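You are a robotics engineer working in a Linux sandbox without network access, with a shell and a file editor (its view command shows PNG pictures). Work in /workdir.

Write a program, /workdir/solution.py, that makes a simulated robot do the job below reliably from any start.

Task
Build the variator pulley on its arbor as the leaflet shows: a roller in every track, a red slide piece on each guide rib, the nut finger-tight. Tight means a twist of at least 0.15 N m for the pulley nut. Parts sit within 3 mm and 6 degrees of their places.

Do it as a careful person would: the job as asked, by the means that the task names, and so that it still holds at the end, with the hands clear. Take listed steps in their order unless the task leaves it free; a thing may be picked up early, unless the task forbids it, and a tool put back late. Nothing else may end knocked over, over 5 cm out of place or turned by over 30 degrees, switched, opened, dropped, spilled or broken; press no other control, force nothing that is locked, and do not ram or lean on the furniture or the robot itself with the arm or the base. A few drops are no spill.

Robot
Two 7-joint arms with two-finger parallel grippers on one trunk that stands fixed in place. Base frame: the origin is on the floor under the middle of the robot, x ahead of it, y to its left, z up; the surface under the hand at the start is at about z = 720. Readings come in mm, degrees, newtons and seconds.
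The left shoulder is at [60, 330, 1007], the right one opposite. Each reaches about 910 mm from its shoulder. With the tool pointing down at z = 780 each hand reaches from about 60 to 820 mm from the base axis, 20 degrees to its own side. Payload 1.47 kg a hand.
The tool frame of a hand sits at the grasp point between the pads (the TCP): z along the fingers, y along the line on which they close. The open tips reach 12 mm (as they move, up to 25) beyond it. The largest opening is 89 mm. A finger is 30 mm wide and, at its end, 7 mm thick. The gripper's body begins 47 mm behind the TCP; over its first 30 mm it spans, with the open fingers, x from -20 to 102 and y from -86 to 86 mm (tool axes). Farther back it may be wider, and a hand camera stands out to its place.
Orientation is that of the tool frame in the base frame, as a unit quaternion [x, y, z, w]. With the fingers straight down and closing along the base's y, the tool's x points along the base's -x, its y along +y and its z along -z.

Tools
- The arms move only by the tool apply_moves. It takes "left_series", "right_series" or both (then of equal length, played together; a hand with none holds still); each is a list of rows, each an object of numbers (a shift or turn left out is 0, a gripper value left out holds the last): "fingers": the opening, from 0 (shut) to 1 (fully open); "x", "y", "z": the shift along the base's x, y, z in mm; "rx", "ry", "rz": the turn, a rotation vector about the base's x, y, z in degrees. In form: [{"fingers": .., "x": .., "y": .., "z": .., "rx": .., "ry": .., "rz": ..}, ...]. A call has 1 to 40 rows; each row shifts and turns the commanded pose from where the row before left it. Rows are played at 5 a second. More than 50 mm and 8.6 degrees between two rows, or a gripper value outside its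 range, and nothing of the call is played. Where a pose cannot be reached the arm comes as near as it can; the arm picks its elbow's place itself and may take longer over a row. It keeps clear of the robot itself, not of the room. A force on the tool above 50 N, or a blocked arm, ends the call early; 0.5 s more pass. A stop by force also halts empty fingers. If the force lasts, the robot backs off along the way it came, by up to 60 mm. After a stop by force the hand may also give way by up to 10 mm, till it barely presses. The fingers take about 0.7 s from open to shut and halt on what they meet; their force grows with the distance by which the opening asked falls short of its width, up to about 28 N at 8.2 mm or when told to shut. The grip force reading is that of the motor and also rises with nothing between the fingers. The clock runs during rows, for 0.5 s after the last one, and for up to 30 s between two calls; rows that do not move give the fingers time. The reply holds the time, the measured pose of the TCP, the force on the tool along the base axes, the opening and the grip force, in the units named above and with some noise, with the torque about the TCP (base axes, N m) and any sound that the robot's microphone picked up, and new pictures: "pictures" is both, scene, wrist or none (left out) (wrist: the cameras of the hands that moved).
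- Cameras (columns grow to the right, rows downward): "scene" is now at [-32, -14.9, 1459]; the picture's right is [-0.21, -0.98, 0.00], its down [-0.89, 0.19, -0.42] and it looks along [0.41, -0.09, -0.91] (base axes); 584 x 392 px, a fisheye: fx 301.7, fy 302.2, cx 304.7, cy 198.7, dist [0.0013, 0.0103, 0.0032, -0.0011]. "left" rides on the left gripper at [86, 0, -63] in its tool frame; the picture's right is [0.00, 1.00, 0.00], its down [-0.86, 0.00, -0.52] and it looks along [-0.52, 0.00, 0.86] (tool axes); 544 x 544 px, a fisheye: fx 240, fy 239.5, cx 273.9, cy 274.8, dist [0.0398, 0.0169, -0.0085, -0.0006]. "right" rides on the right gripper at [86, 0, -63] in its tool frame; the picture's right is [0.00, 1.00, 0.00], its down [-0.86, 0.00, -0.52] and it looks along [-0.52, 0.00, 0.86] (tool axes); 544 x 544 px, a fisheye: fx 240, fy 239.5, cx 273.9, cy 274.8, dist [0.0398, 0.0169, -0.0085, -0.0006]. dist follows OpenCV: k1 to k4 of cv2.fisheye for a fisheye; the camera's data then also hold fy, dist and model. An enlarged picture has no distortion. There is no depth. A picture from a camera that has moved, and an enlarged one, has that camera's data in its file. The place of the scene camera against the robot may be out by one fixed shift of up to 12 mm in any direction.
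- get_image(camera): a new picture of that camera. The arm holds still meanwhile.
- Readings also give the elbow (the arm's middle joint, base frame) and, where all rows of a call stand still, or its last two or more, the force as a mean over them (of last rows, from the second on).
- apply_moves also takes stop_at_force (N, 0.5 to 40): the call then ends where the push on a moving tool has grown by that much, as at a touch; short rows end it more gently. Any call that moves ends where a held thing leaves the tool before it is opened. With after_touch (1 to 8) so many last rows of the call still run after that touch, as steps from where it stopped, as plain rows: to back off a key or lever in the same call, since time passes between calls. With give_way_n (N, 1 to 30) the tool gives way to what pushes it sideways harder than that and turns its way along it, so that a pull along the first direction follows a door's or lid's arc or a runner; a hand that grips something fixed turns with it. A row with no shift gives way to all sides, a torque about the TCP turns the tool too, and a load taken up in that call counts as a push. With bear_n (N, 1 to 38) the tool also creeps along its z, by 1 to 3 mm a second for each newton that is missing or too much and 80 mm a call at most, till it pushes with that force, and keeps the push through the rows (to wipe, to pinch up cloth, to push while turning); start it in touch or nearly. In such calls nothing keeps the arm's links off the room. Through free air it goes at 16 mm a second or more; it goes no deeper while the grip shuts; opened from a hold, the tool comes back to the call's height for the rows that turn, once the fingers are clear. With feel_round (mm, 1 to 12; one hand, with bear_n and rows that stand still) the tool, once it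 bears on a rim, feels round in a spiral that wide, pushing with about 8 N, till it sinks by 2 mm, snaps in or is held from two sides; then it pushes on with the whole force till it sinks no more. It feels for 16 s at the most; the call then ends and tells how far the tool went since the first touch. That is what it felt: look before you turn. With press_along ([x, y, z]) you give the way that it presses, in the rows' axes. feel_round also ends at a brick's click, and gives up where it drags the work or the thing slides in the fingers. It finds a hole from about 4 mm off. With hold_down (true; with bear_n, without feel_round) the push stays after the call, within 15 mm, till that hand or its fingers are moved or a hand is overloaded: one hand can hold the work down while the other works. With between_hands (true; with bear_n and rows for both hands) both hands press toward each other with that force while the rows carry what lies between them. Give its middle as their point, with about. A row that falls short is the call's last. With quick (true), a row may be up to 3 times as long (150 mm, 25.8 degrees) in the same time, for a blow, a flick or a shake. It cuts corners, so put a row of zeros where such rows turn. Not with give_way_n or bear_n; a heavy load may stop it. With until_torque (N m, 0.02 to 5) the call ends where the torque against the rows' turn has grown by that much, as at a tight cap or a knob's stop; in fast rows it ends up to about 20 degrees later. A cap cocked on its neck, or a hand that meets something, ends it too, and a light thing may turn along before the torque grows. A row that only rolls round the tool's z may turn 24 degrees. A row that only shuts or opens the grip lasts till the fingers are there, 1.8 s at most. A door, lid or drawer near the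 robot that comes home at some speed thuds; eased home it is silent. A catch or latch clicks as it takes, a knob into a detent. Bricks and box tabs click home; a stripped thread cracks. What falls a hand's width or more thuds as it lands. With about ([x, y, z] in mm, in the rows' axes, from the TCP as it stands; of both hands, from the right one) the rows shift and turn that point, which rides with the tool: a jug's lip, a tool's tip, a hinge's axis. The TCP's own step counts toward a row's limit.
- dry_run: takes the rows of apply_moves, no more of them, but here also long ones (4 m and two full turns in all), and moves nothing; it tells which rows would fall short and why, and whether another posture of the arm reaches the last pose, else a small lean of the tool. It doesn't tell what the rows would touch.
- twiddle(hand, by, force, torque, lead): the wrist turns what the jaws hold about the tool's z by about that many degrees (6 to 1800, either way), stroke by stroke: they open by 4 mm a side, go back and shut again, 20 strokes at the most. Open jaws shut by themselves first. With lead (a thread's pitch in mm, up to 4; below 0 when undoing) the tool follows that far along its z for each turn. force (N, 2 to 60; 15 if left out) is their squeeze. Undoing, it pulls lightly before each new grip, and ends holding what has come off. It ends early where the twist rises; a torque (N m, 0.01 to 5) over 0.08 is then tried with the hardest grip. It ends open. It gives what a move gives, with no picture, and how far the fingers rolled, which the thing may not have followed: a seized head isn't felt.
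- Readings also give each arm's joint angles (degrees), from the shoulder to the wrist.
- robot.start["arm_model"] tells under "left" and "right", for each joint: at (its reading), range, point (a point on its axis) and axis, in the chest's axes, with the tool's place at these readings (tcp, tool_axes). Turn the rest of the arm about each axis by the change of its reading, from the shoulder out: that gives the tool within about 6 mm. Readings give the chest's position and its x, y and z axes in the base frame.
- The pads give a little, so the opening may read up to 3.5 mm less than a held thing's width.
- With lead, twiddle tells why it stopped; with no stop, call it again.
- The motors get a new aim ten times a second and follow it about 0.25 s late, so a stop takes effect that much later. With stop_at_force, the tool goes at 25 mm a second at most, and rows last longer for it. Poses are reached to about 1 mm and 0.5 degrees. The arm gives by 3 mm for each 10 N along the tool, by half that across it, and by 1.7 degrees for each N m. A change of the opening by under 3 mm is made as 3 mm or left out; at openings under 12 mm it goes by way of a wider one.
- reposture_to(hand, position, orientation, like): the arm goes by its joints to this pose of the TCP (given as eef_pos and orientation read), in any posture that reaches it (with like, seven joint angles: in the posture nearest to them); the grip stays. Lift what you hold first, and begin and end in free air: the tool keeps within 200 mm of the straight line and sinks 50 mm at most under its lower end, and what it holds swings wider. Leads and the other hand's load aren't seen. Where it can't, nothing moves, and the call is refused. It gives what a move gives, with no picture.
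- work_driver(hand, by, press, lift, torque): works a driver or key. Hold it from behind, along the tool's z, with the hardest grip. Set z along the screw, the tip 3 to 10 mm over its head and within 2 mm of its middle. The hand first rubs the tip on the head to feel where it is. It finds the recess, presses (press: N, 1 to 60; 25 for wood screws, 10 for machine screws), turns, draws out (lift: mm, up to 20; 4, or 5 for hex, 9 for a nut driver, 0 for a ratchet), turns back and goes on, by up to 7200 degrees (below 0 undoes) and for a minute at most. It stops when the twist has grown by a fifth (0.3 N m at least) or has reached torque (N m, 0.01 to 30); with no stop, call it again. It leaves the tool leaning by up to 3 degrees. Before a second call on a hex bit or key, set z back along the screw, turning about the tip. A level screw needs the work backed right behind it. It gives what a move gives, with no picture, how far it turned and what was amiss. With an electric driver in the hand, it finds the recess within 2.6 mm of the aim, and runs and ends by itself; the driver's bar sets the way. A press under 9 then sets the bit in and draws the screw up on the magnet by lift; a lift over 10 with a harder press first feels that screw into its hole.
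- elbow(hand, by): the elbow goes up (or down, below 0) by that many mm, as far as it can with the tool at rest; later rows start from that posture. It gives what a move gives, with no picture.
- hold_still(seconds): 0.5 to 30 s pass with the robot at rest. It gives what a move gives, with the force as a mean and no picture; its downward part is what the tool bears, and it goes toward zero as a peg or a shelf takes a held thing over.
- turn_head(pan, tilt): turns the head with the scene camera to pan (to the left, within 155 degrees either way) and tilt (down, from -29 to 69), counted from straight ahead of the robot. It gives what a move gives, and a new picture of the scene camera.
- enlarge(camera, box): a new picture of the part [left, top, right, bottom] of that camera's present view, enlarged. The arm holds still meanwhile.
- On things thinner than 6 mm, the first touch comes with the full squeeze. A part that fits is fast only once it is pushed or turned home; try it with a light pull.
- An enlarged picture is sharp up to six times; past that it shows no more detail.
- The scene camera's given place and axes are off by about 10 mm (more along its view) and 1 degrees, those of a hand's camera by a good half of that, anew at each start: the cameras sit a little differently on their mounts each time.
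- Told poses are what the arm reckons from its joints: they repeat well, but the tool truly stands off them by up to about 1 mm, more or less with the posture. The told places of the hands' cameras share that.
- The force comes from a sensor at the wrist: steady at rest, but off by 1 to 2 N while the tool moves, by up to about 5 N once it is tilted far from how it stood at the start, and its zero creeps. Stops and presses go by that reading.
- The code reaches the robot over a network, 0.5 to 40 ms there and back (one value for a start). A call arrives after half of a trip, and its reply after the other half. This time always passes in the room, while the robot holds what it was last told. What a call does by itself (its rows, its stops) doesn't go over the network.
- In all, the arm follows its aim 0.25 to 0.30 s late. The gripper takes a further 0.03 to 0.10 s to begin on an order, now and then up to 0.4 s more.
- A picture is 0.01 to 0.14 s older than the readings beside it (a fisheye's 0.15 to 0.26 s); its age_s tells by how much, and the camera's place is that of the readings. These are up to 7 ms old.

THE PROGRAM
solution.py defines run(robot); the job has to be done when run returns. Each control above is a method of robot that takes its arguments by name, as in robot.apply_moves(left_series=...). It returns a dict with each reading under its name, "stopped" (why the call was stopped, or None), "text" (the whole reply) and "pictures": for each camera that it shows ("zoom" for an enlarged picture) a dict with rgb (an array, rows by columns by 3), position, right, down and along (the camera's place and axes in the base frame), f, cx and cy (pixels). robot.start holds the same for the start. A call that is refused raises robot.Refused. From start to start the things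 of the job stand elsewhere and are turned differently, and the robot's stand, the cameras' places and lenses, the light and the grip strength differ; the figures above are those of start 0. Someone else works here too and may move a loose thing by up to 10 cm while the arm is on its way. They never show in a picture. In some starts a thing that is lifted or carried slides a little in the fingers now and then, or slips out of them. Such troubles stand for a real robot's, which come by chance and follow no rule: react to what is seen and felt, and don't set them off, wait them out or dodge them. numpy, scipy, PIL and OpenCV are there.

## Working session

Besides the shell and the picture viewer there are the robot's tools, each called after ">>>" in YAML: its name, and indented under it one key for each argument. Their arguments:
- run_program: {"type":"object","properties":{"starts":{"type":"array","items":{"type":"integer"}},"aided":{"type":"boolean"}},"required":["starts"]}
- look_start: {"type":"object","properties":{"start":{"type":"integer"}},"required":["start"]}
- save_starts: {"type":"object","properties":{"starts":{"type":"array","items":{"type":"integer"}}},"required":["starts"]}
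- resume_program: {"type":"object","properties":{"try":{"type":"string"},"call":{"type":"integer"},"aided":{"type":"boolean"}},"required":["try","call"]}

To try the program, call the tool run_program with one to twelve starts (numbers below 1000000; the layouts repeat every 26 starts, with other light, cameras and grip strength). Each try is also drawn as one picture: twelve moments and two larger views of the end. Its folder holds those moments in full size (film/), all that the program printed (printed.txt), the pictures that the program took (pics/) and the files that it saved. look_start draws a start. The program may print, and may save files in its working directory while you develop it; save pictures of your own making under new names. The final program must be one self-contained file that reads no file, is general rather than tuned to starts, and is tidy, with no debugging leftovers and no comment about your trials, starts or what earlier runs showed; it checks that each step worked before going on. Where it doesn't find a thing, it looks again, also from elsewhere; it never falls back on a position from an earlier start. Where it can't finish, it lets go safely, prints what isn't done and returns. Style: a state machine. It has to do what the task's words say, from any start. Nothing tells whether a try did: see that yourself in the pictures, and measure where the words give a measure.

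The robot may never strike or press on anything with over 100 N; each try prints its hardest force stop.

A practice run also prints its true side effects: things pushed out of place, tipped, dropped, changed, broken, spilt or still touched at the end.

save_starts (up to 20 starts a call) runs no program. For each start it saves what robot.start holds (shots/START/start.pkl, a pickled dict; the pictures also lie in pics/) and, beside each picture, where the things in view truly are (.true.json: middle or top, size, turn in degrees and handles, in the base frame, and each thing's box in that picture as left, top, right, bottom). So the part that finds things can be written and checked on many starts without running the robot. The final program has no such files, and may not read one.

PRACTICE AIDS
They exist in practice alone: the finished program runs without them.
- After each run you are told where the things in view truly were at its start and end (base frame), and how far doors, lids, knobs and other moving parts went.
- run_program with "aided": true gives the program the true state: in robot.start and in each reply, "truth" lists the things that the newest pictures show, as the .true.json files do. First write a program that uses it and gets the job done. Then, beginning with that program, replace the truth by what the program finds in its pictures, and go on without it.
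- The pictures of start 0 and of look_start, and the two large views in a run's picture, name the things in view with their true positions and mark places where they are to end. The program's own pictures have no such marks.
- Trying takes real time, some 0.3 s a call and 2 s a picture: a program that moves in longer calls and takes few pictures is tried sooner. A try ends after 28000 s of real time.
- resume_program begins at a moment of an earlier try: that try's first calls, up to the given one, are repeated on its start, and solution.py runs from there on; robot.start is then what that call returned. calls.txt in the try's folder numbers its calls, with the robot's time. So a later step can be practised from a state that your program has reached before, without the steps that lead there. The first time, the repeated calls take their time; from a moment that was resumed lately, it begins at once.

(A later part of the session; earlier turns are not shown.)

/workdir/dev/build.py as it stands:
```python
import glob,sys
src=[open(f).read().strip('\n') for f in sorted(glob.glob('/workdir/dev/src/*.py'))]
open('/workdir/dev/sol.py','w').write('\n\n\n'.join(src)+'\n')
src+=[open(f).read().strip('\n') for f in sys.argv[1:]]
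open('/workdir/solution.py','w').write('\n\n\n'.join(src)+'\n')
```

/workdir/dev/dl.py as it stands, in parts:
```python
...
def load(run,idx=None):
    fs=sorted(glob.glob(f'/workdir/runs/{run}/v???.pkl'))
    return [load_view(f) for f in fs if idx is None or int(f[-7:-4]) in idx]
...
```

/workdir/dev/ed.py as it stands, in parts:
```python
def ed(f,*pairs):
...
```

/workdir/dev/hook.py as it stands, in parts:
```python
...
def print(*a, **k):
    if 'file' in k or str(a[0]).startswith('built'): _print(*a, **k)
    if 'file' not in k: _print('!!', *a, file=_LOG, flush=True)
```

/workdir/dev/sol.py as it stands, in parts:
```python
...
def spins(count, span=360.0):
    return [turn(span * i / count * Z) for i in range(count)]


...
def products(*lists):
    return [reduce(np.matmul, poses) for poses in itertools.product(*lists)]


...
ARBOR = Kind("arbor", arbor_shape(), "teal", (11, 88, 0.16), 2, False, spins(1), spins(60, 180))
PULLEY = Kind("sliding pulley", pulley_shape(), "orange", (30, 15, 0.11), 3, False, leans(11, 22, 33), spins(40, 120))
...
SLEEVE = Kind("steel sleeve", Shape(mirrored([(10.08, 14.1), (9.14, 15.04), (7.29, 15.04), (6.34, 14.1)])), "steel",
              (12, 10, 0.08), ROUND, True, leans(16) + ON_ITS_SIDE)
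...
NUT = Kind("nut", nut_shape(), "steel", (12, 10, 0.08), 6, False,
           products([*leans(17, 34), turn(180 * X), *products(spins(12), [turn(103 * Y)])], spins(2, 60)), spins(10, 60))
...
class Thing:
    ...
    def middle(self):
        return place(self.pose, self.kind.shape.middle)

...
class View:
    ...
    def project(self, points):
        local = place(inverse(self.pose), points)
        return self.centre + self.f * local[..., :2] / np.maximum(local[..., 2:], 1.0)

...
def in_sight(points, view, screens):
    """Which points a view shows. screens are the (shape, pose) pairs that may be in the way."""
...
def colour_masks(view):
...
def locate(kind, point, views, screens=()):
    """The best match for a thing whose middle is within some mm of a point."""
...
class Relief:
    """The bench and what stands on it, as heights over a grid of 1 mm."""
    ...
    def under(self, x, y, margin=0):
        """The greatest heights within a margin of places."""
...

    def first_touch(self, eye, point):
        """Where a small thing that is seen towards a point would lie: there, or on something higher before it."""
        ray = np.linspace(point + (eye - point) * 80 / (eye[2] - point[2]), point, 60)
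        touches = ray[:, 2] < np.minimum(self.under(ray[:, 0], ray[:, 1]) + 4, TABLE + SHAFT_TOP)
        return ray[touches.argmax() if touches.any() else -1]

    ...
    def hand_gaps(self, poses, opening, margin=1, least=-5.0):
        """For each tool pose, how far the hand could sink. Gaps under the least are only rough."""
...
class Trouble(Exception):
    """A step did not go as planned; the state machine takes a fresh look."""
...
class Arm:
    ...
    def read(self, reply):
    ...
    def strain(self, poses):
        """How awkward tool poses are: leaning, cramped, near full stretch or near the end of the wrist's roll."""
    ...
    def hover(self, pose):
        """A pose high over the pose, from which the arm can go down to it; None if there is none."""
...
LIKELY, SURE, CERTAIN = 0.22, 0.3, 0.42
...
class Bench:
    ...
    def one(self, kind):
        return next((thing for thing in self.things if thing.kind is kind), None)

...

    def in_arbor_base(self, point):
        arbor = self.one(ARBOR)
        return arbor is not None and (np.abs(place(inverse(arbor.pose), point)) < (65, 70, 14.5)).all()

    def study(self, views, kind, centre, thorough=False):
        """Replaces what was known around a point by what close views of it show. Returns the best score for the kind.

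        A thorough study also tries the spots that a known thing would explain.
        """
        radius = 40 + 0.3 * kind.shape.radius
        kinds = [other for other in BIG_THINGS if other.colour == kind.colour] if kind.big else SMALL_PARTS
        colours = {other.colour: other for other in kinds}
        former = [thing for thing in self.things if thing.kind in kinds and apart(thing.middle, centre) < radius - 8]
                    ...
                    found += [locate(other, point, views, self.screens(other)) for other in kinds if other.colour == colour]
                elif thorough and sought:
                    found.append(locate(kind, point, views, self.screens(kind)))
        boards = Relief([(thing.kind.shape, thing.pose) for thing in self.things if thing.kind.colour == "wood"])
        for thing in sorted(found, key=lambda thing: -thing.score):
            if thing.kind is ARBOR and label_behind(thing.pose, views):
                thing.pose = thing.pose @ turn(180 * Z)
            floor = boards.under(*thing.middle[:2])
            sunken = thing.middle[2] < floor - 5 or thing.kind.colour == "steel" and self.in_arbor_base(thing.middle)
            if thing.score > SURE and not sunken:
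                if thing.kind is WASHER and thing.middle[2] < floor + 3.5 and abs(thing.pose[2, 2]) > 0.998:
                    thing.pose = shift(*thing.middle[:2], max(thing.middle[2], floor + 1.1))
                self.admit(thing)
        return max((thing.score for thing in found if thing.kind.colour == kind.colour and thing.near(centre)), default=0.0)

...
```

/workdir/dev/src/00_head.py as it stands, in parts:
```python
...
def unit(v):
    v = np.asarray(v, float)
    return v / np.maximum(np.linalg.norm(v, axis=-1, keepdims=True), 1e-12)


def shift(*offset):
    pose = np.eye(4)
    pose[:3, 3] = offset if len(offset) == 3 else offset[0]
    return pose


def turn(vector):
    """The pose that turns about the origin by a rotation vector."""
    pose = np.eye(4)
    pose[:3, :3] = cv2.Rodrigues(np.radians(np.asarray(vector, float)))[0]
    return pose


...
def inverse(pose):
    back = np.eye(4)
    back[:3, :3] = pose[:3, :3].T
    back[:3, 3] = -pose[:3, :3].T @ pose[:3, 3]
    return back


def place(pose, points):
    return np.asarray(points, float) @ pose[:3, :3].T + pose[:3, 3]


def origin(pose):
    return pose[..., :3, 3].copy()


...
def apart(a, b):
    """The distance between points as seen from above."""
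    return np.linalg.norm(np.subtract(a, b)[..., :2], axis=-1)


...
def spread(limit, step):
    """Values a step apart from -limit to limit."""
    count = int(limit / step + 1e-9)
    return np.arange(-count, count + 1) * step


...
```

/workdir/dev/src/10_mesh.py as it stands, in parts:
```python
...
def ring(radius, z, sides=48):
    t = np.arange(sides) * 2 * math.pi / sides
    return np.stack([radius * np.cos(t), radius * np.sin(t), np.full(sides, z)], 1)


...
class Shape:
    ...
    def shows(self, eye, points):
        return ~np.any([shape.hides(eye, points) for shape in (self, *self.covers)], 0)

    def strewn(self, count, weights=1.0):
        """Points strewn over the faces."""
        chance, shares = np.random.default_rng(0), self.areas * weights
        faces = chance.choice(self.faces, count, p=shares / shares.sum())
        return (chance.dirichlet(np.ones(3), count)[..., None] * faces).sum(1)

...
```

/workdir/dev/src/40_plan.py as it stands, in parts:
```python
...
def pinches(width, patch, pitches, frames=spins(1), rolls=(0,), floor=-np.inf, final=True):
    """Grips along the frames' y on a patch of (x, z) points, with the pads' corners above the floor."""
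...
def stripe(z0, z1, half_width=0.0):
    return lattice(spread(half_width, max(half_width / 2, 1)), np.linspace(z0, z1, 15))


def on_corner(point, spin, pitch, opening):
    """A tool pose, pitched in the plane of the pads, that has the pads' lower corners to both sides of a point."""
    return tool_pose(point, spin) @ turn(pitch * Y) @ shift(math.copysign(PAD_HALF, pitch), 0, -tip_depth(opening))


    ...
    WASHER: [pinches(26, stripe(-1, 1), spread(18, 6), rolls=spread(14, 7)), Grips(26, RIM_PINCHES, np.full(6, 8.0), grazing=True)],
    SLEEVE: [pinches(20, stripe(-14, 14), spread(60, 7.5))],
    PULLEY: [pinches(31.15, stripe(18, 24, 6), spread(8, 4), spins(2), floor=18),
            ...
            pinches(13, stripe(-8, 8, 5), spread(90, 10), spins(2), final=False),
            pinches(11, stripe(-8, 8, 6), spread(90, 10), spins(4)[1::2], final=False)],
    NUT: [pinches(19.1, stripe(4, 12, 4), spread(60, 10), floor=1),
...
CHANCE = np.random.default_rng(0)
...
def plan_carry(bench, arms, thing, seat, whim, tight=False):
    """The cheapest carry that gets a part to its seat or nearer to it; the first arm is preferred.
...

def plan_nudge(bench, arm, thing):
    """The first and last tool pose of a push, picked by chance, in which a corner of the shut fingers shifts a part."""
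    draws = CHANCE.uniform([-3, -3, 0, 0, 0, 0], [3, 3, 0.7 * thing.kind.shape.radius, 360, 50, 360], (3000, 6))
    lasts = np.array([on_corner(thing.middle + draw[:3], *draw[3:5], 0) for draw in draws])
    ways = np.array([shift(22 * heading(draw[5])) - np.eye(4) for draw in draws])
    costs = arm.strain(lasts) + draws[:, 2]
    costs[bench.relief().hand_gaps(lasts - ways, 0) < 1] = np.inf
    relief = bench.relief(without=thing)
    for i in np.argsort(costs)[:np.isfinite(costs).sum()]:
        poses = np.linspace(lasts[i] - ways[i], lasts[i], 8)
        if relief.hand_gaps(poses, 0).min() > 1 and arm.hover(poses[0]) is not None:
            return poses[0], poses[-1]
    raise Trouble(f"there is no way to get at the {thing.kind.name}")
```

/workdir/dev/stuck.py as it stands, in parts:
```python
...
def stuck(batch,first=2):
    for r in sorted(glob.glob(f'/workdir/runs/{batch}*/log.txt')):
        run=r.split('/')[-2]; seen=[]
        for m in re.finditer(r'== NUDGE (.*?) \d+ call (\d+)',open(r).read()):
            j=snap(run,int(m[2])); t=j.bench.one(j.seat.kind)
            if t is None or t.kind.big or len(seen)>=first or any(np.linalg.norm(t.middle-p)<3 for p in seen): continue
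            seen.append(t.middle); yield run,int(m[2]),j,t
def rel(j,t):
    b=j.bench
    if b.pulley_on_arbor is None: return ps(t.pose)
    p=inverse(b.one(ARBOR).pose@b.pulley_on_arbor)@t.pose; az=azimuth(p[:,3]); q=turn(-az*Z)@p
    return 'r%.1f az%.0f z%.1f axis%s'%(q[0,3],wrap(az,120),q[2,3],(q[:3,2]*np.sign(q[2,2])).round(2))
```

```bash
cd /workdir; cat dev/dl.py; cat dev/mk dev/lg dev/sm; cat dev/t_reg.py; ls runs | tr '\n' ' '; df -h . | tail -1
```

```text
"""dev helpers: load saved views, draw overlays"""
import sys,glob,pickle,time
sys.path.insert(0,'/workdir/dev')
from sol import *
import sol
np.set_printoptions(precision=2,suppress=True,linewidth=200)
def load_view(f):
    d=pickle.load(open(f,'rb'))
    v=View.__new__(View); v.__dict__.update(d); v.rgb=cv2.imdecode(d['jpg'],1); v.gradients={}; v.n=int(f[-7:-4]); v.cache={}; v.load=None
    return v
def load(run,idx=None):
    fs=sorted(glob.glob(f'/workdir/runs/{run}/v???.pkl'))
    return [load_view(f) for f in fs if idx is None or int(f[-7:-4]) in idx]
def montage(ims,cols,out='/tmp/m.png',size=None,labels=None,rot=True):
    R=[]
    for i,im in enumerate(ims):
        im=np.ascontiguousarray(im[::-1,::-1]) if rot else im.copy()
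        if size: im=cv2.resize(im,(size,int(size*im.shape[0]/im.shape[1])),interpolation=cv2.INTER_AREA if size<im.shape[1] else cv2.INTER_CUBIC)
        if labels: cv2.putText(im,str(labels[i]),(3,14),0,0.5,(0,0,0),3); cv2.putText(im,str(labels[i]),(3,14),0,0.5,(255,255,0),1)
        R.append(im)
    while len(R)%cols: R.append(R[0]*0)
    cv2.imwrite(out,np.vstack([np.hstack(R[i:i+cols]) for i in range(0,len(R),cols)])[...,::-1])
def overlay(v,items,k=1,step=0.5,screens=(),gain=1.0):
    im=cv2.resize(v.rgb,None,fx=k,fy=k,interpolation=cv2.INTER_CUBIC)
    if gain!=1: im=(255*(im/255.)**(1/gain)).astype(np.uint8)
    C=[(0,255,0),(255,0,255),(255,255,0),(0,255,255),(255,128,0)]
    for j,(sh,p) in enumerate(items):
        _,px,_=visible_edges(sh,p,v,[s for s in screens if s[1] is not p],step)
        for u in (px+0.5)*k-0.5: im[int(round(u[1])),int(round(u[0]))]=C[j%5]
    return im
import io,zlib
_KINDS = {k.name: k for k in (*SMALL_PARTS, *BIG_THINGS)}
class _U(pickle.Unpickler):
    def persistent_load(s, p):
        return {'k': lambda: _KINDS[p[1]], 's': lambda: SEATS[p[1]], 'r': lambda: None, 'e': lambda: State[p[1]], 'c': lambda: getattr(sol,p[1]), 'i': lambda: np.zeros(p[1], np.uint8)}[p[0]]()
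def snap(run,call):
    return _U(io.BytesIO(zlib.decompress(pickle.load(open(glob.glob(f'/workdir/runs/{run}')[0]+'/snaps.pkl','rb'))[call]))).load()
def crop(v,items,P,mm,size=340,**k):
    s=v.scale(P)*mm; kk=size/(2*s); im=overlay(v,items,k=kk,**k); c=((v.project(np.array(P))+.5)*kk).astype(int); im=np.pad(im,((size,size),(size,size),(0,0))); c+=size
    return im[c[1]-size//2:c[1]+size//2,c[0]-size//2:c[0]+size//2]
def ps(p): return '[%.1f %.1f %.1f] tilt %.1f yaw %.1f' % (*p[:3, 3], angle(p[:3, 2], Z), azimuth(p[:, 0]))
def ts(p):
    s, l = spin_and_lean(p)
    return '[%.1f %.1f %.1f] spin %.0f lean %.0f@%.0f' % (*p[:3, 3], s, np.linalg.norm(l), azimuth(p[:, 2]))
def cs(c): return c and ' '.join(map(str,(c.arm.name, c.thing.kind.name, 'w', c.grips.width, 'seat' if c.to_seat else 'STAGE', 'pick', ts(c.pick), 'put', ts(c.put), 'in tool', origin(inverse(c.pick) @ c.thing.pose), '->', ps(c.put@inverse(c.pick)@c.thing.pose))))
Bench.berth = 0
#!/usr/bin/env python3
"""dev/mk [run call]... [-e 'python code']: dev build with hooks, optionally resuming snapshots (chosen by the clock)"""
import sys,subprocess,pickle,base64,re
a=sys.argv[1:];extra=''
if '-e' in a: i=a.index('-e');extra=a[i+1];a=a[:i]
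subprocess.run(['python3','/workdir/dev/build.py','/workdir/dev/rec.py','/workdir/dev/hook.py'],check=True)
R=[]
for run,call in zip(a[::2],a[1::2]):
    clock=float(re.search(r'call %s clock (\S+)'%call,open(f'/workdir/runs/{run}/log.txt').read())[1])
    R.append((clock,int(call),run,base64.b64encode(pickle.load(open(f'/workdir/runs/{run}/snaps.pkl','rb'))[int(call)])))
with open('/workdir/solution.py','a') as f:
    if a: f.write('RESUME = %r\n'%R)
    f.write(extra+'\n')
compile(open('/workdir/solution.py').read(),'s','exec')
#!/usr/bin/env python3
"""dev/lg run from_call to_call [-a]: compact log"""
import sys,re,glob
r=glob.glob(f'/workdir/runs/{sys.argv[1]}')[0];a,b=int(sys.argv[2]),int(sys.argv[3]);A=len(sys.argv)>4;n=0;o=''
for l in open(r+'/log.txt'):
    m=re.search(r'call (\d+)',l)
    if m: n=int(m[1])
    if not a<=n<=b: continue
    l=l.strip()
    if l.startswith('view'): o+=' v'+l.split()[1];continue
    if not A:
        if l.startswith(('leads','== CHOOSE')): continue
        if l.startswith('locate') and float(re.search(r'score (\S+)',l)[1])<0.27: continue
        l=re.sub(r' t [\d.]+$','',l);l=re.sub(r' real \d+','',l)
    o+='\n'+re.sub(r' +',' ',l)[:250]
print(o)
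#!/bin/bash
# summary of a batch: dev/sm 030
for r in /workdir/runs/$1_start*; do echo "$(basename $r) $(grep '^==' $r/log.txt | tail -1 | cut -c4-)"; awk '/^==/{for(i=1;i<=NF;i++) if($i=="call"){c=$(i+1); s=$(i-1)}} /^!!/{ if($2!="built") print "   ",c,"seat",s,substr($0,4,125)} /Error/{print}' $r/log.txt | sed 's/; the commanded.*//; s/the [a-z]* arm \(stopped\|could not change its posture\): stopped//'; done
import re
for r in sorted(glob.glob('/workdir/runs/030*/log.txt')):
    run=r.split('/')[-2]; txt=open(r).read(); out=[]
    for kind in (SLEEVE,PULLEY,PLATE,NUT):
        for m in re.finditer(r'== PLAN %s \d+ call (\d+).*\n\s+view (\d+).*\n\s+view (\d+)'%kind.name,txt):
            j=snap(run,int(m[1])); V=load(run,[int(m[2]),int(m[3])]); b=j.bench; c=V[0].P[0]
            b.things=[t for t in b.things if t.kind is not kind]
            t0=time.time(); s=b.study(V,kind,c); t=b.one(kind)
            old=re.search(r'locate %s \[.*?\] \[(.*?)\] tilt \S+ yaw \S+ score (\S+)'%kind.name,txt[m.end():])
            out.append('%s %s>%.2f'%(kind.name[-3:],old[2],s)+(' d%.1f'%np.linalg.norm(origin(t.pose)-np.array(old[1].split(),float)) if t else ' NONE')+' %.0fs;'%(time.time()-t0))
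    print(run[-3:],*out)
003_start1 004_start0 005_start0 006_start0 008_start0 008_start1 008_start15 009_start0 010_start16 011_start11 011_start24 011_start50 012_start11 012_start24 013_start24 014_start11 014_start37 015_start0 015_start13 015_start18 015_start20 015_start3 015_start5 015_start7 015_start9 016_start22 017_start22 018_start22 019_start22 020_start0 020_start11 020_start22 020_start24 021_start22 022_start22 023_start22 024_start22 025_start0 025_start11 025_start12 025_start18 025_start2 025_start22 025_start24 025_start5 026_start2 026_start22 026_start24 027_start2 028_start2 029_start5 030_start105 030_start107 030_start108 030_start110 030_start111 030_start112 030_start113 030_start114 030_start117 030_start118 030_start119 030_start120 031_start105 032_start114 033_start105 034_start130 034_start132 034_start135 034_start141 034_start142 034_start147 034_start148 034_start149 034_start150 034_start151 034_start152 034_start153 /dev/vda        252G  4.9G   77G   7% /
```

```bash
cd /workdir; grep -n "locate sliding pulley\|!!" runs/034_start149/log.txt | head -30; grep -n "locate sliding pulley\|!!" runs/034_start150/log.txt | head -30
```

```text
71:!! pick: the fingers stand 0.0 mm apart instead of 20
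144:   locate sliding pulley [536. 399. 750.] [541.3 401.5 725.8] tilt 17.1 yaw 100.5 score 0.59 t 2.4
148:!! FUMBLE [-22.  59.  -0.]
151:!! aim: the fingers stand 0.0 mm apart instead of 31.15
160:   locate sliding pulley [633. 128. 750.] [633.0 127.7 724.3] tilt 1.1 yaw 76.7 score 0.40 t 1.4
163:   locate sliding pulley [633. 128. 750.] [632.9 127.8 724.3] tilt 0.4 yaw 0.4 score 0.39 t 2.6
169:   locate sliding pulley [633. 128. 750.] [632.7 127.7 724.1] tilt 0.6 yaw 3.1 score 0.53 t 1.4
170:!! nudge: there is no way to get at the sliding pulley
177:   locate sliding pulley [633. 128. 750.] [633.2 127.5 724.3] tilt 1.1 yaw 71.5 score 0.43 t 1.3
183:   locate sliding pulley [633. 127. 750.] [631.1 129.2 724.8] tilt 4.5 yaw -1.1 score 0.20 t 1.5
186:   locate sliding pulley [633. 127. 750.] [633.0 128.2 724.0] tilt 0.6 yaw 106.8 score 0.41 t 2.8
187:!! nudge: there is no way to get at the sliding pulley
194:   locate sliding pulley [633. 128. 750.] [632.4 127.5 723.5] tilt 0.9 yaw 3.9 score 0.44 t 1.4
200:   locate sliding pulley [633. 128. 750.] [633.1 127.7 724.6] tilt 0.9 yaw -2.2 score 0.38 t 1.3
203:   locate sliding pulley [633. 128. 750.] [633.1 127.6 724.5] tilt 0.7 yaw 111.9 score 0.39 t 2.5
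204:!! nudge: there is no way to get at the sliding pulley
211:   locate sliding pulley [633. 128. 750.] [632.7 127.6 724.3] tilt 0.7 yaw 3.4 score 0.41 t 1.4
214:   locate sliding pulley [633. 128. 750.] [632.8 127.8 724.4] tilt 0.4 yaw 18.6 score 0.43 t 2.8
220:   locate sliding pulley [633. 128. 750.] [631.3 129.7 724.5] tilt 4.6 yaw -1.5 score 0.28 t 1.4
223:   locate sliding pulley [633. 128. 750.] [633.0 127.7 724.6] tilt 0.3 yaw -1.1 score 0.33 t 2.8
224:!! nudge: there is no way to get at the sliding pulley
231:   locate sliding pulley [633. 128. 750.] [631.7 129.5 725.0] tilt 3.8 yaw -1.3 score 0.25 t 1.4
234:   locate sliding pulley [633. 128. 750.] [633.0 127.9 724.5] tilt 0.3 yaw 90.4 score 0.40 t 2.6
240:   locate sliding pulley [633. 128. 750.] [632.8 127.8 724.3] tilt 0.4 yaw 18.9 score 0.42 t 1.3
241:!! nudge: there is no way to get at the sliding pulley
248:   locate sliding pulley [633. 128. 750.] [633.0 127.5 724.3] tilt 0.8 yaw 107.3 score 0.47 t 1.4
254:   locate sliding pulley [633. 128. 750.] [633.2 127.6 724.5] tilt 1.0 yaw 102.2 score 0.38 t 1.5
257:   locate sliding pulley [633. 128. 750.] [633.0 127.7 724.4] tilt 0.5 yaw 106.1 score 0.37 t 2.8
258:!! nudge: there is no way to get at the sliding pulley
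265:   locate sliding pulley [633. 128. 750.] [633.5 125.9 725.9] tilt 4.2 yaw -2.0 score 0.29 t 1.3
71:!! FUMBLE [  2. -32.  -0.]
72:!! aim: the fingers stand 0.0 mm apart instead of 20
160:   locate sliding pulley [583. 261. 750.] [589.1 263.0 725.9] tilt 17.3 yaw 79.2 score 0.62 t 2.3
164:!! FUMBLE [-17.  60.  -0.]
167:!! aim: the fingers stand 0.0 mm apart instead of 31.15
176:   locate sliding pulley [650.   2. 750.] [648.6 1.4 724.7] tilt 0.4 yaw -0.0 score 0.45 t 1.3
182:   locate sliding pulley [648.   1. 750.] [650.6 3.0 723.8] tilt 4.4 yaw 26.8 score 0.38 t 1.3
185:   locate sliding pulley [648.   1. 750.] [649.2 1.6 724.5] tilt 0.4 yaw -0.7 score 0.43 t 2.8
186:!! nudge: there is no way to get at the sliding pulley
193:   locate sliding pulley [649.   2. 750.] [648.7 1.4 724.8] tilt 0.5 yaw 49.1 score 0.51 t 1.3
199:   locate sliding pulley [649.   1. 750.] [646.1 2.5 725.7] tilt 7.2 yaw 83.0 score 0.23 t 1.4
202:   locate sliding pulley [649.   1. 750.] [649.2 1.4 724.6] tilt 0.4 yaw 103.8 score 0.43 t 2.6
203:!! nudge: there is no way to get at the sliding pulley
210:   locate sliding pulley [649.   1. 750.] [648.9 1.7 724.9] tilt 0.5 yaw 2.7 score 0.36 t 1.5
213:   locate sliding pulley [649.   1. 750.] [649.1 1.7 724.9] tilt 0.5 yaw 10.0 score 0.35 t 2.6
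219:   locate sliding pulley [649.   2. 750.] [649.3 1.6 724.1] tilt 1.2 yaw 106.1 score 0.37 t 1.4
220:!! nudge: there is no way to get at the sliding pulley
227:   locate sliding pulley [649.   1. 750.] [648.9 1.4 724.6] tilt 0.7 yaw 31.6 score 0.49 t 1.4
233:   locate sliding pulley [649.   1. 750.] [648.9 1.7 724.7] tilt 0.4 yaw 0.7 score 0.45 t 1.4
234:!! nudge: there is no way to get at the sliding pulley
241:   locate sliding pulley [649.   2. 750.] [651.9 -1.7 720.4] tilt 4.4 yaw -0.1 score 0.54 t 1.2
247:   locate sliding pulley [651.  -1. 750.] [649.0 2.1 725.0] tilt 0.1 yaw 96.3 score 0.37 t 1.3
250:   locate sliding pulley [651.  -1. 750.] [649.2 1.5 724.3] tilt 0.6 yaw 89.2 score 0.39 t 2.5
251:!! nudge: there is no way to get at the sliding pulley
258:   locate sliding pulley [649.   2. 750.] [649.9 2.0 725.7] tilt 2.8 yaw 30.5 score 0.36 t 1.3
264:   locate sliding pulley [649.   1. 750.] [649.5 1.5 725.1] tilt 0.2 yaw 100.6 score 0.36 t 1.4
267:   locate sliding pulley [649.   1. 750.] [649.3 1.6 724.7] tilt 0.4 yaw 94.1 score 0.43 t 2.8
268:!! nudge: there is no way to get at the sliding pulley
275:   locate sliding pulley [649.   2. 750.] [649.7 1.8 725.0] tilt 2.1 yaw -1.2 score 0.34 t 1.5
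281:   locate sliding pulley [649.   1. 750.] [649.4 1.9 725.1] tilt 0.2 yaw 16.7 score 0.33 t 1.6
```

```bash
cd /workdir; dev/lg 034_start149 60 130 | head -40; dev/py <<'E'
import re
def share(pose,views):
    hits=[]
    for v in views:
        pts=ring(11.05,24,40); pts=pts[PULLEY.shape.shows(place(inverse(pose),origin(v.pose)),pts+0.1*Z)]
        P=place(pose,pts); P=P[in_sight(P,v,[])]
        c,r=v.project(P).round().astype(int).T
        hits+=list(colour_masks(v)['orange'][r,c])
    return np.mean(hits) if hits else -1
for r in sorted(glob.glob('/workdir/runs/03[04]*/log.txt')):
    run=r.split('/')[-2]; txt=open(r).read(); out=[]
    for m in list(re.finditer(r'view (\d+).*\n\s+view (\d+).*\n\s+locate sliding pulley \[.*?\] \[(.*?)\] tilt \S+ yaw \S+ score (\S+)',txt))[:3]:
        V=load(run,[int(m[1]),int(m[2])]); p=np.array(m[3].split(),float)
        t=locate(PULLEY,p+[0,0,15],V)
        out.append('%s %.2f sh %.2f |'%(origin(t.pose).round(),t.score,share(t.pose,V)))
    print(run,*out)
E
```

```text
 v18
track arbor [633.4 127.8 719.5] tilt 0.2 yaw 171.5 d[-0.66 -0.75 0.49] r[-0.1 0.2 -0.3] score 0.54 v19
in hand washer d [-0.69 0.04 1.1 ] r [ 0.12 -1.18 -0.71] score 0.65
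track arbor [633.4 127.8 719.6] tilt 0.2 yaw 171.5 d[-0.01 -0.00 0.11] r[-0.1 0.2 -0.0] score 0.53
put True [634.3 130.1 790.4] spin 65 lean 13@65
== INSERT washer 0 call 61 clock 88.2
== CHECK washer 0 call 72 clock 107.5 v20 v21
track arbor [633.5 127.7 719.8] tilt 0.1 yaw 171.8 d[-0.08 0.05 0.19] r[-0.1 0.1 0.2] score 0.61
sight washer [633.5 127.6 761.0] tilt 2.6 yaw 172.2 d[-0.11 0.04 -0.78] r[2.6 0.6 0.5] score 0.99
== PLAN steel sleeve 1 call 79 clock 113.5 v22 v23
locate roller [ 553. -114. 738.] [552.0 -113.1 737.4] tilt 90.0 yaw -146.9 score 1.02
locate roller [498. -60. 732.] [499.3 -59.2 725.5] tilt 0.5 yaw -2.8 score 0.71
locate nut [513. -85. 742.] [514.7 -92.9 727.3] tilt 0.5 yaw -24.6 score 0.69
locate steel sleeve [ 518. -106. 732.] [516.3 -94.1 726.2] tilt 8.7 yaw 0.1 score 0.29
locate nut [ 518. -106. 732.] [514.7 -92.9 727.3] tilt 0.5 yaw 95.4 score 0.68 v24 v25
locate roller [682. -76. 734.] [691.5 -73.7 735.4] tilt 90.2 yaw -150.7 score 0.90
locate steel sleeve [638. -73. 742.] [633.8 -65.4 742.5] tilt 0.2 yaw -1.5 score 0.59
locate nut [638. -73. 742.] [634.0 -65.7 743.7] tilt 1.4 yaw 28.9 score 0.28
plan left steel sleeve w 20 seat pick [633.9 -65.4 766.6] spin -42 lean 0@148 put [633.3 127.6 801.9] spin 32 lean 0@32 part in tool [ 0. 0. 24.09]
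== PICK steel sleeve 1 call 92 clock 138.3
!! pick: the fingers stand 0.0 mm apart instead of 20
== RECOVER steel sleeve 1 call 96 clock 154.2
truth [656 -10 743] t0
== PLAN steel sleeve 1 call 99 clock 157.5 v26 v27 v28 v29 v30 v31 v32 v33 v34
030_start105 [600. 342. 734.] 0.63 sh 0.50 |
030_start107 [567. 285. 734.] 0.64 sh 0.50 |
030_start108 [545. 368. 736.] 0.71 sh 1.00 |
030_start110 [624. 266. 725.] 0.70 sh 1.00 |
030_start111 [647. 146. 730.] 0.67 sh 0.74 |
030_start112 [460. 324. 722.] 0.63 sh 1.00 |
030_start113 [600. 438. 729.] 0.66 sh 1.00 |
030_start114 [538. 463. 730.] 0.65 sh 0.86 | [676. 181. 764.] 0.33 sh 0.59 | [676. 180. 764.] 0.50 sh 0.60 |
030_start117 [464. 449. 725.] 0.67 sh 0.50 |
030_start118 [ 599. -282.  707.] 0.03 sh 0.00 | [632. 248. 730.] 0.63 sh 1.00 |
030_start119 [470. 426. 734.] 0.67 sh 1.00 |
030_start120 [453. 269. 724.] 0.60 sh 1.00 | [454. 268. 723.] 0.62 sh 1.00 |
034_start130 [664. 195. 732.] 0.58 sh 1.00 | [472.   6. 719.] 0.75 sh 1.00 |
034_start132 [715. 130. 736.] 0.63 sh 1.00 | [470.  -1. 720.] 0.68 sh 1.00 | [468. -22. 777.] 0.07 sh 0.00 |
034_start135 [620. 134. 724.] 0.70 sh 1.00 |
034_start141 [596. 339. 736.] 0.71 sh 1.00 |
034_start142 [627. 164. 728.] 0.67 sh 0.54 |
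034_start147 [516. 336. 727.] 0.65 sh 1.00 |
034_start148 [571. 269. 725.] 0.58 sh 1.00 |
034_start149 [541. 401. 726.] 0.59 sh 0.54 | [629. 129. 735.] 0.10 sh 0.00 | [636. 128. 732.] 0.10 sh 0.00 |
034_start150 [589. 263. 726.] 0.62 sh 0.50 | [650.   1. 725.] 0.10 sh 0.00 | [648.   1. 730.] 0.10 sh 0.00 |
034_start151
034_start152 [503. 301. 736.] 0.65 sh 1.00 |
034_start153 [468. 425. 725.] 0.64 sh 1.00 |
```

```bash
cd /workdir/dev; cat stuck.py; cat ed.py; cat t_cover.py; dev=1; ./sm 034 | cut -c1-150 | awk 'BEGIN{p=""} {k=$0; sub(/^ +[0-9]+ /,"",k); if(k!=p) print; p=k}' | head -90
```

```text
import re
from dl import *
def stuck(batch,first=2):
    for r in sorted(glob.glob(f'/workdir/runs/{batch}*/log.txt')):
        run=r.split('/')[-2]; seen=[]
        for m in re.finditer(r'== NUDGE (.*?) \d+ call (\d+)',open(r).read()):
            j=snap(run,int(m[2])); t=j.bench.one(j.seat.kind)
            if t is None or t.kind.big or len(seen)>=first or any(np.linalg.norm(t.middle-p)<3 for p in seen): continue
            seen.append(t.middle); yield run,int(m[2]),j,t
def rel(j,t):
    b=j.bench
    if b.pulley_on_arbor is None: return ps(t.pose)
    p=inverse(b.one(ARBOR).pose@b.pulley_on_arbor)@t.pose; az=azimuth(p[:,3]); q=turn(-az*Z)@p
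    return 'r%.1f az%.0f z%.1f axis%s'%(q[0,3],wrap(az,120),q[2,3],(q[:3,2]*np.sign(q[2,2])).round(2))
def ed(f,*pairs):
    import glob
    p=glob.glob(f'/workdir/dev/src/{f}*.py')[0] if f[0].isdigit() else '/workdir/dev/'+f
    s=open(p).read()
    for a,b in zip(pairs[::2],pairs[1::2]):
        if isinstance(a,tuple):
            assert s.count(a[0])==1,(s.count(a[0]),a[0]); i=s.index(a[0]); j=s.index(a[1],i+1) if a[1] else len(s); s=s[:i]+b+s[j:]
        else:
            assert s.count(a)==1,(s.count(a),a); s=s.replace(a,b)
    open(p,'w').write(s)
rng=np.random.default_rng(1)
j=snap('025_start11',635); b=j.bench; full=list(b.built); rel=b.relief()
for kind,si,rests in ((WASHER,13,[np.eye(4)]),(SLEEVE,1,[turn(90*Y)]),(ROLLER,5,[np.eye(4),turn(90*Y)]),(SLIDE,10,[np.eye(4),turn(90*Y),turn(90*X)]),(NUT,14,[np.eye(4),turn(104*Y)@turn(30*Z)])):
  b.built=full[:si]
  for r in rests:
    out=[];n=0
    while n<16:
        xy=rng.uniform([330,-450],[830,450])
        if rel.under(*xy,25)>721: continue
        n+=1; p=turn(rng.uniform(0,360)*Z)@r; p=shift(*xy,720.25-place(p,kind.shape.corners)[:,2].min())@p
        c=plan_carry(b,j.arms,Thing(kind,p),SEATS[si],0)
        out.append('(%d,%d,%d)'%(*xy,azimuth(p[:,2])) if c is None else 'S' if c.to_seat else 's')
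    print(kind.name,*out)
034_start130 RECOVER ramp plate 12 call 976 clock 1512.5 real 1901
    79 seat 0 FUMBLE [ 4. -7. -0.]
    79 seat 0 aim: the fingers stand 0.0 mm apart instead of 26
    129 seat 1 pick: stopped in row 3 (right hand): the held thing left the tool
    258 seat 4 pick: stopped in row 3 (right hand): the held thing left the tool
    280 seat 4 FUMBLE [-22. -23.   0.]
    280 seat 4 aim: the fingers stand 0.0 mm apart instead of 13
    365 seat 6 pick: stopped in row 3 (right hand): the held thing left the tool
    690 seat 12 FUMBLE [13. 27. -0.]
    690 seat 12 aim: the fingers stand 0.0 mm apart instead of 36
    800 seat 12 pick: a finger met something on the way down
    902 seat 12 pick: the fingers stand 0.0 mm apart instead of 36
034_start132 CHOOSE roller 4 call 455 clock 740.0 real 1054
    141 seat 2 pick: the fingers stand 0.0 mm apart instead of 31.15
    302 seat 4 FUMBLE [  3. -16.  -0.]
    302 seat 4 aim: the fingers stand 0.0 mm apart instead of 13
034_start135 CHOOSE roller 7 call 480 clock 762.0 real 1056
    188 seat 4 FUMBLE [  3. -29.   0.]
    188 seat 4 aim: the fingers stand 0.0 mm apart instead of 13
    327 seat 7 FUMBLE [-16.  12.  -0.]
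    327 seat 7 aim: the fingers stand 0.0 mm apart instead of 13
    442 seat 7 nudge: there is no way to get at the roller
034_start141 RECOVER washer 13 call 968 clock 1515.2 real 1893
    386 seat 10 FUMBLE [-0. -0. -0.]
    386 seat 10 aim: the fingers stand 0.0 mm apart instead of 13
    542 seat 13 FUMBLE [ 11. -26.  -0.]
    542 seat 13 aim: the fingers stand 0.0 mm apart instead of 26
    563 seat 13 pick: the fingers stand 6.8 mm apart instead of 26
    572 seat 13 plan: no washer is to be found
034_start142 RECOVER roller 7 call 431 clock 660.6 real 935
    290 seat 7 FUMBLE [ 1. -7. -0.]
    290 seat 7 aim: the fingers stand 0.0 mm apart instead of 13
    368 seat 7 nudge: there is no way to get at the roller
034_start147 WITHDRAW None call 903 clock 1576.1 real 2256
    88 seat 1 FUMBLE [  6. -14.  -0.]
    88 seat 1 aim: the fingers stand 0.0 mm apart instead of 20
    264 seat 6 pick: the fingers stand 0.0 mm apart instead of 13
    486 seat 10 FUMBLE [ -9. -28.  -0.]
    486 seat 10 aim: the fingers stand 0.0 mm apart instead of 13
    630 seat 13 FUMBLE [  7. -17.  -0.]
    630 seat 13 aim: the fingers stand 0.0 mm apart instead of 26
    716 seat 13 pick: the fingers stand 0.0 mm apart instead of 26
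    776 seat 14 FUMBLE [ 17. -16.  -0.]
    776 seat 14 aim: the fingers stand 0.0 mm apart instead of 19.1
034_start148 RECOVER roller 7 call 730 clock 965.4 real 1489
    45 seat 0 draw_arbor: stopped in row 18 (right hand): the held thing left the tool
    345 seat 7 FUMBLE [-10. -18.  -0.]
    345 seat 7 aim: the fingers stand 0.0 mm apart instead of 13
    376 seat 7 insert: the roller does not go in
034_start149 RECOVER sliding pulley 2 call 368 clock 613.4 real 867
    92 seat 1 pick: the fingers stand 0.0 mm apart instead of 20
    218 seat 2 FUMBLE [-22.  59.  -0.]
    218 seat 2 aim: the fingers stand 0.0 mm apart instead of 31.15
    242 seat 2 nudge: there is no way to get at the sliding pulley
034_start150 RECOVER sliding pulley 2 call 389 clock 647.9 real 930
    108 seat 1 FUMBLE [  2. -32.  -0.]
    108 seat 1 aim: the fingers stand 0.0 mm apart instead of 20
    251 seat 2 FUMBLE [-17.  60.  -0.]
    251 seat 2 aim: the fingers stand 0.0 mm apart instead of 31.15
    269 seat 2 nudge: there is no way to get at the sliding pulley
034_start151 CHOOSE steel sleeve 1 call 373 clock 795.5 real 1237
    112 seat 1 FUMBLE [-11. -20.  -0.]
    112 seat 1 aim: the fingers stand 0.0 mm apart instead of 20
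034_start152 RECOVER ramp plate 12 call 983 clock 1662.9 real 2221
    103 seat 1 FUMBLE [  3. -16.  -0.]
    103 seat 1 aim: the fingers stand 0.0 mm apart instead of 20
    396 seat 4 FUMBLE [  0. -32.  -0.]
    396 seat 4 aim: the fingers stand 0.0 mm apart instead of 13
    689 seat 10 FUMBLE [-14. -10.  -0.]
    689 seat 10 aim: the fingers stand 0.0 mm apart instead of 13
    850 seat 12 FUMBLE [-4. 59. -0.]
    850 seat 12 aim: the fingers stand 0.0 mm apart instead of 36
    868 seat 12 nudge: there is no way to get at the ramp plate
    881 seat 12 nudge: a finger met something on the way down
    937 seat 12 pick: the fingers stand 0.0 mm apart instead of 36
034_start153 RECOVER slide piece 11 call 1234 clock 2170.2 real 2858
    97 seat 1 FUMBLE [-2. -9. -0.]
    97 seat 1 aim: the fingers stand 0.0 mm apart instead of 20
    222 seat 4 pick: the fingers stand 0.0 mm apart instead of 13
    599 seat 10 FUMBLE [-17.  -8.   0.]
    599 seat 10 aim: the fingers stand 0.0 mm apart instead of 13
    707 seat 11 insert: stopped in row 1 (left hand): the held thing left the tool
    715 seat 11 plan: no slide piece is to be found
    1214 seat 11 pick: the fingers stand 4.8 mm apart instead of 13
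    1228 seat 11 nudge: there is no way to get at the slide piece
```

```bash
cd /workdir/dev; cp -r src src_ctx6; python3 - <<'E'
from ed import ed
ed('35', ('    def in_arbor_base(self, point):','    def study('), '''    def on_assembly(self, point):
        return self.pulley_on_arbor is not None and self.one(ARBOR) is not None and apart(point, self.one(ARBOR).middle) < 50

    def in_arbor(self, thing):
        """Whether a part would lie within the arbor, whose steel looks much like it."""
        arbor, room = self.one(ARBOR), (40, 40, 46) if thing.kind is PULLEY else (65, 70, 14.5)
        return thing.kind in (PULLEY, SLEEVE, NUT) and arbor and (np.abs(place(inverse(arbor.pose), thing.middle)) < room).all()

''',
'''            sunken = thing.middle[2] < floor - 5 or thing.kind.colour == "steel" and self.in_arbor_base(thing.middle)
            if thing.score > SURE and not sunken:''','''            if thing.score > SURE and thing.middle[2] > floor - 5 and not self.in_arbor(thing):''')
ed('28','    def first_touch(','''    def depths(self, points):
        """How deep points lie under the relief."""
        return np.maximum(self.under(points[..., 0], points[..., 1]) - points[..., 2], 0)

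    def first_touch(''')
ed('40',('def plan_nudge(',None),'''def plan_nudge(bench, arm, thing, whim):
    """The first and last tool pose of a push in which a corner of the shut fingers slides a part to where it has more room."""
    others, relief, size = bench.relief(without=thing), bench.relief(), thing.kind.shape.radius
    skin = place(thing.pose, thing.kind.shape.strewn(400))
    halo = thing.middle + np.concatenate([ring(size + gap, -3) for gap in (0, 3, 6, 9)])
    ways = ring(1, 0, 24)[:, None] * np.arange(0, 22, 2)[:, None]
    climbs = np.maximum.accumulate(others.depths(skin + ways[:, :, None]).mean(-1), 1)
    costs = np.minimum(others.depths(halo + ways[:, :, None]), 12).mean(-1) + 8 * climbs + 0.03 * apart(ways, 0)
    costs = costs[:, 2:].ravel() + 0.1 * whim * CHANCE.random(costs[:, 2:].size)
    for way in ways[:, 2:].reshape(-1, 3)[np.argsort(costs)[:12]]:
        draws = CHANCE.uniform([-2, -2, -2, 0, 0], [2, 2, skin[:, 2].max() - thing.middle[2] - 1.5, 360, 50], (600, 5))
        poses = np.array([on_corner(thing.middle + draw[:3], *draw[3:], 0) for draw in draws])
        strains = arm.strain(poses) + draws[:, 2]
        for pose in poses[np.argsort(strains)[:np.isfinite(strains).sum()]]:
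            run_up = np.linspace(shift(-(size + 20) * unit(way)) @ pose, pose, 20)
            touch = run_up[np.argmax(Relief([(thing.kind.shape, thing.pose)]).hand_gaps(run_up, 0, 0, least=0) < -0.5)]
            first, last = shift(-5 * unit(way)) @ touch, shift(way) @ touch
            if others.hand_gaps(np.linspace(first, last, 8), 0, least=0).min() > 0.7 and relief.hand_gaps([first], 0) > 0.7 > relief.hand_gaps([last], 0):
                if arm.hover(first) is not None:
                    return first, last, way
    raise Trouble(f"there is no way to get at the {thing.kind.name}")
''',
'''    SLEEVE: [pinches(20, stripe(-14, 14), spread(60, 7.5))],''',
'''    SLEEVE: [pinches(20, stripe(-14, 14), spread(60, 7.5)),
             pinches(30, ring(9, 0, 24)[:, :2], [0], [turn(90 * X)], final=False)],''',
'''            pinches(11, stripe(-8, 8, 6), spread(90, 10), spins(4)[1::2], final=False)],''',
'''            pinches(11, stripe(-8, 8, 6), spread(90, 10), spins(4)[1::2], final=False),
            pinches(15.7, stripe(-6, 6, 5), spread(90, 10), products(spins(4), [turn(90 * X)]), final=False)],''')
E
sed -i 's/touch = run_up\[np.argmax(Relief(\[(thing.kind.shape, thing.pose)\])/touch = run_up[np.argmax(alone/; s/^    skin = place(thing.pose, thing.kind.shape.strewn(400))/    skin, alone = place(thing.pose, thing.kind.shape.strewn(400)), Relief([(thing.kind.shape, thing.pose)])/' src/40_plan.py
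cd ..; python3 dev/build.py; dev/py <<'E'
from stuck import *
for run,call,j,t in stuck('034',4):
    t0=time.time(); c=plan_carry(j.bench,j.arms,t,j.seat,0)
    if c: print(run[-3:],call,t.kind.name,rel(j,t),'GRIP w',c.grips.width,c.grips.slack,'%.0fs'%(time.time()-t0)); continue
    t0=time.time()
    try: a,b,way=plan_nudge(j.bench,j.arm,t,0)
    except Trouble as e: print(run[-3:],call,t.kind.name,rel(j,t),'NONE %.0fs'%(time.time()-t0)); continue
    dt=time.time()-t0; r0=rel(j,t); t.pose=shift(way)@t.pose; c=plan_carry(j.bench,j.arms,t,j.seat,0)
    print(run[-3:],call,t.kind.name,r0,'->',rel(j,t)[:14],'%.0fs'%dt,c and (c.grips.width,c.grips.slack))
E
```

```text
132 323 roller r35.6 az30 z20.4 axis[-1.    0.    0.01] -> r39.5 az32 z20 3s (16, 3.0)
132 342 roller r41.3 az13 z21.3 axis[ 0.99 -0.05  0.09] GRIP w 13 3.0 3s
132 361 roller r39.1 az-3 z22.7 axis[-0.89  0.24  0.39] GRIP w 16 3.0 2s
132 380 roller r35.9 az-0 z20.9 axis[-1.    0.01  0.  ] GRIP w 16 3.0 2s
135 360 roller r33.3 az32 z20.3 axis[-0.02 -0.64  0.77] -> r32.1 az57 z20 0s None
135 379 roller r36.2 az19 z21.5 axis[-0.03 -0.62  0.78] -> r35.3 az42 z21 1s None
135 398 roller r40.1 az2 z21.7 axis[-0.03 -0.4   0.92] -> r41.2 az8 z21. 0s None
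135 423 roller r26.8 az-28 z25.8 axis[-0.95  0.29  0.08] GRIP w 13 5.0 1s
142 311 roller r31.2 az-31 z20.3 axis[-0.    0.63  0.78] -> r27.2 az-31 z2 0s None
142 330 roller r33.8 az-11 z20.9 axis[0.01 0.57 0.82] NONE 2s
142 349 roller r35.2 az5 z20.8 axis[0.01 0.5  0.86] -> r29.0 az-30 z2 0s None
142 368 roller r23.1 az59 z15.1 axis[0.12 0.96 0.25] NONE 2s
151 223 steel sleeve [607.3 17.4 729.9] tilt 90.2 yaw 55.3 GRIP w 30 5.0 2s
151 248 steel sleeve [600.7 8.9 729.1] tilt 89.8 yaw 78.4 GRIP w 30 5.0 1s
151 267 steel sleeve [586.0 11.6 729.3] tilt 90.0 yaw -106.2 GRIP w 30 5.0 1s
151 292 steel sleeve [591.3 0.1 729.9] tilt 90.3 yaw 174.0 GRIP w 30 5.0 1s
152 710 slide piece r38.1 az-31 z22.9 axis[-0.17 -0.85  0.49] GRIP w 11 3.0 3s
153 1108 slide piece r31.4 az-16 z30.8 axis[-0.86  0.45  0.24] GRIP w 15.7 5.0 1s
153 1228 slide piece r38.7 az-5 z15.1 axis[ 0.99 -0.03  0.13] NONE 2s
```

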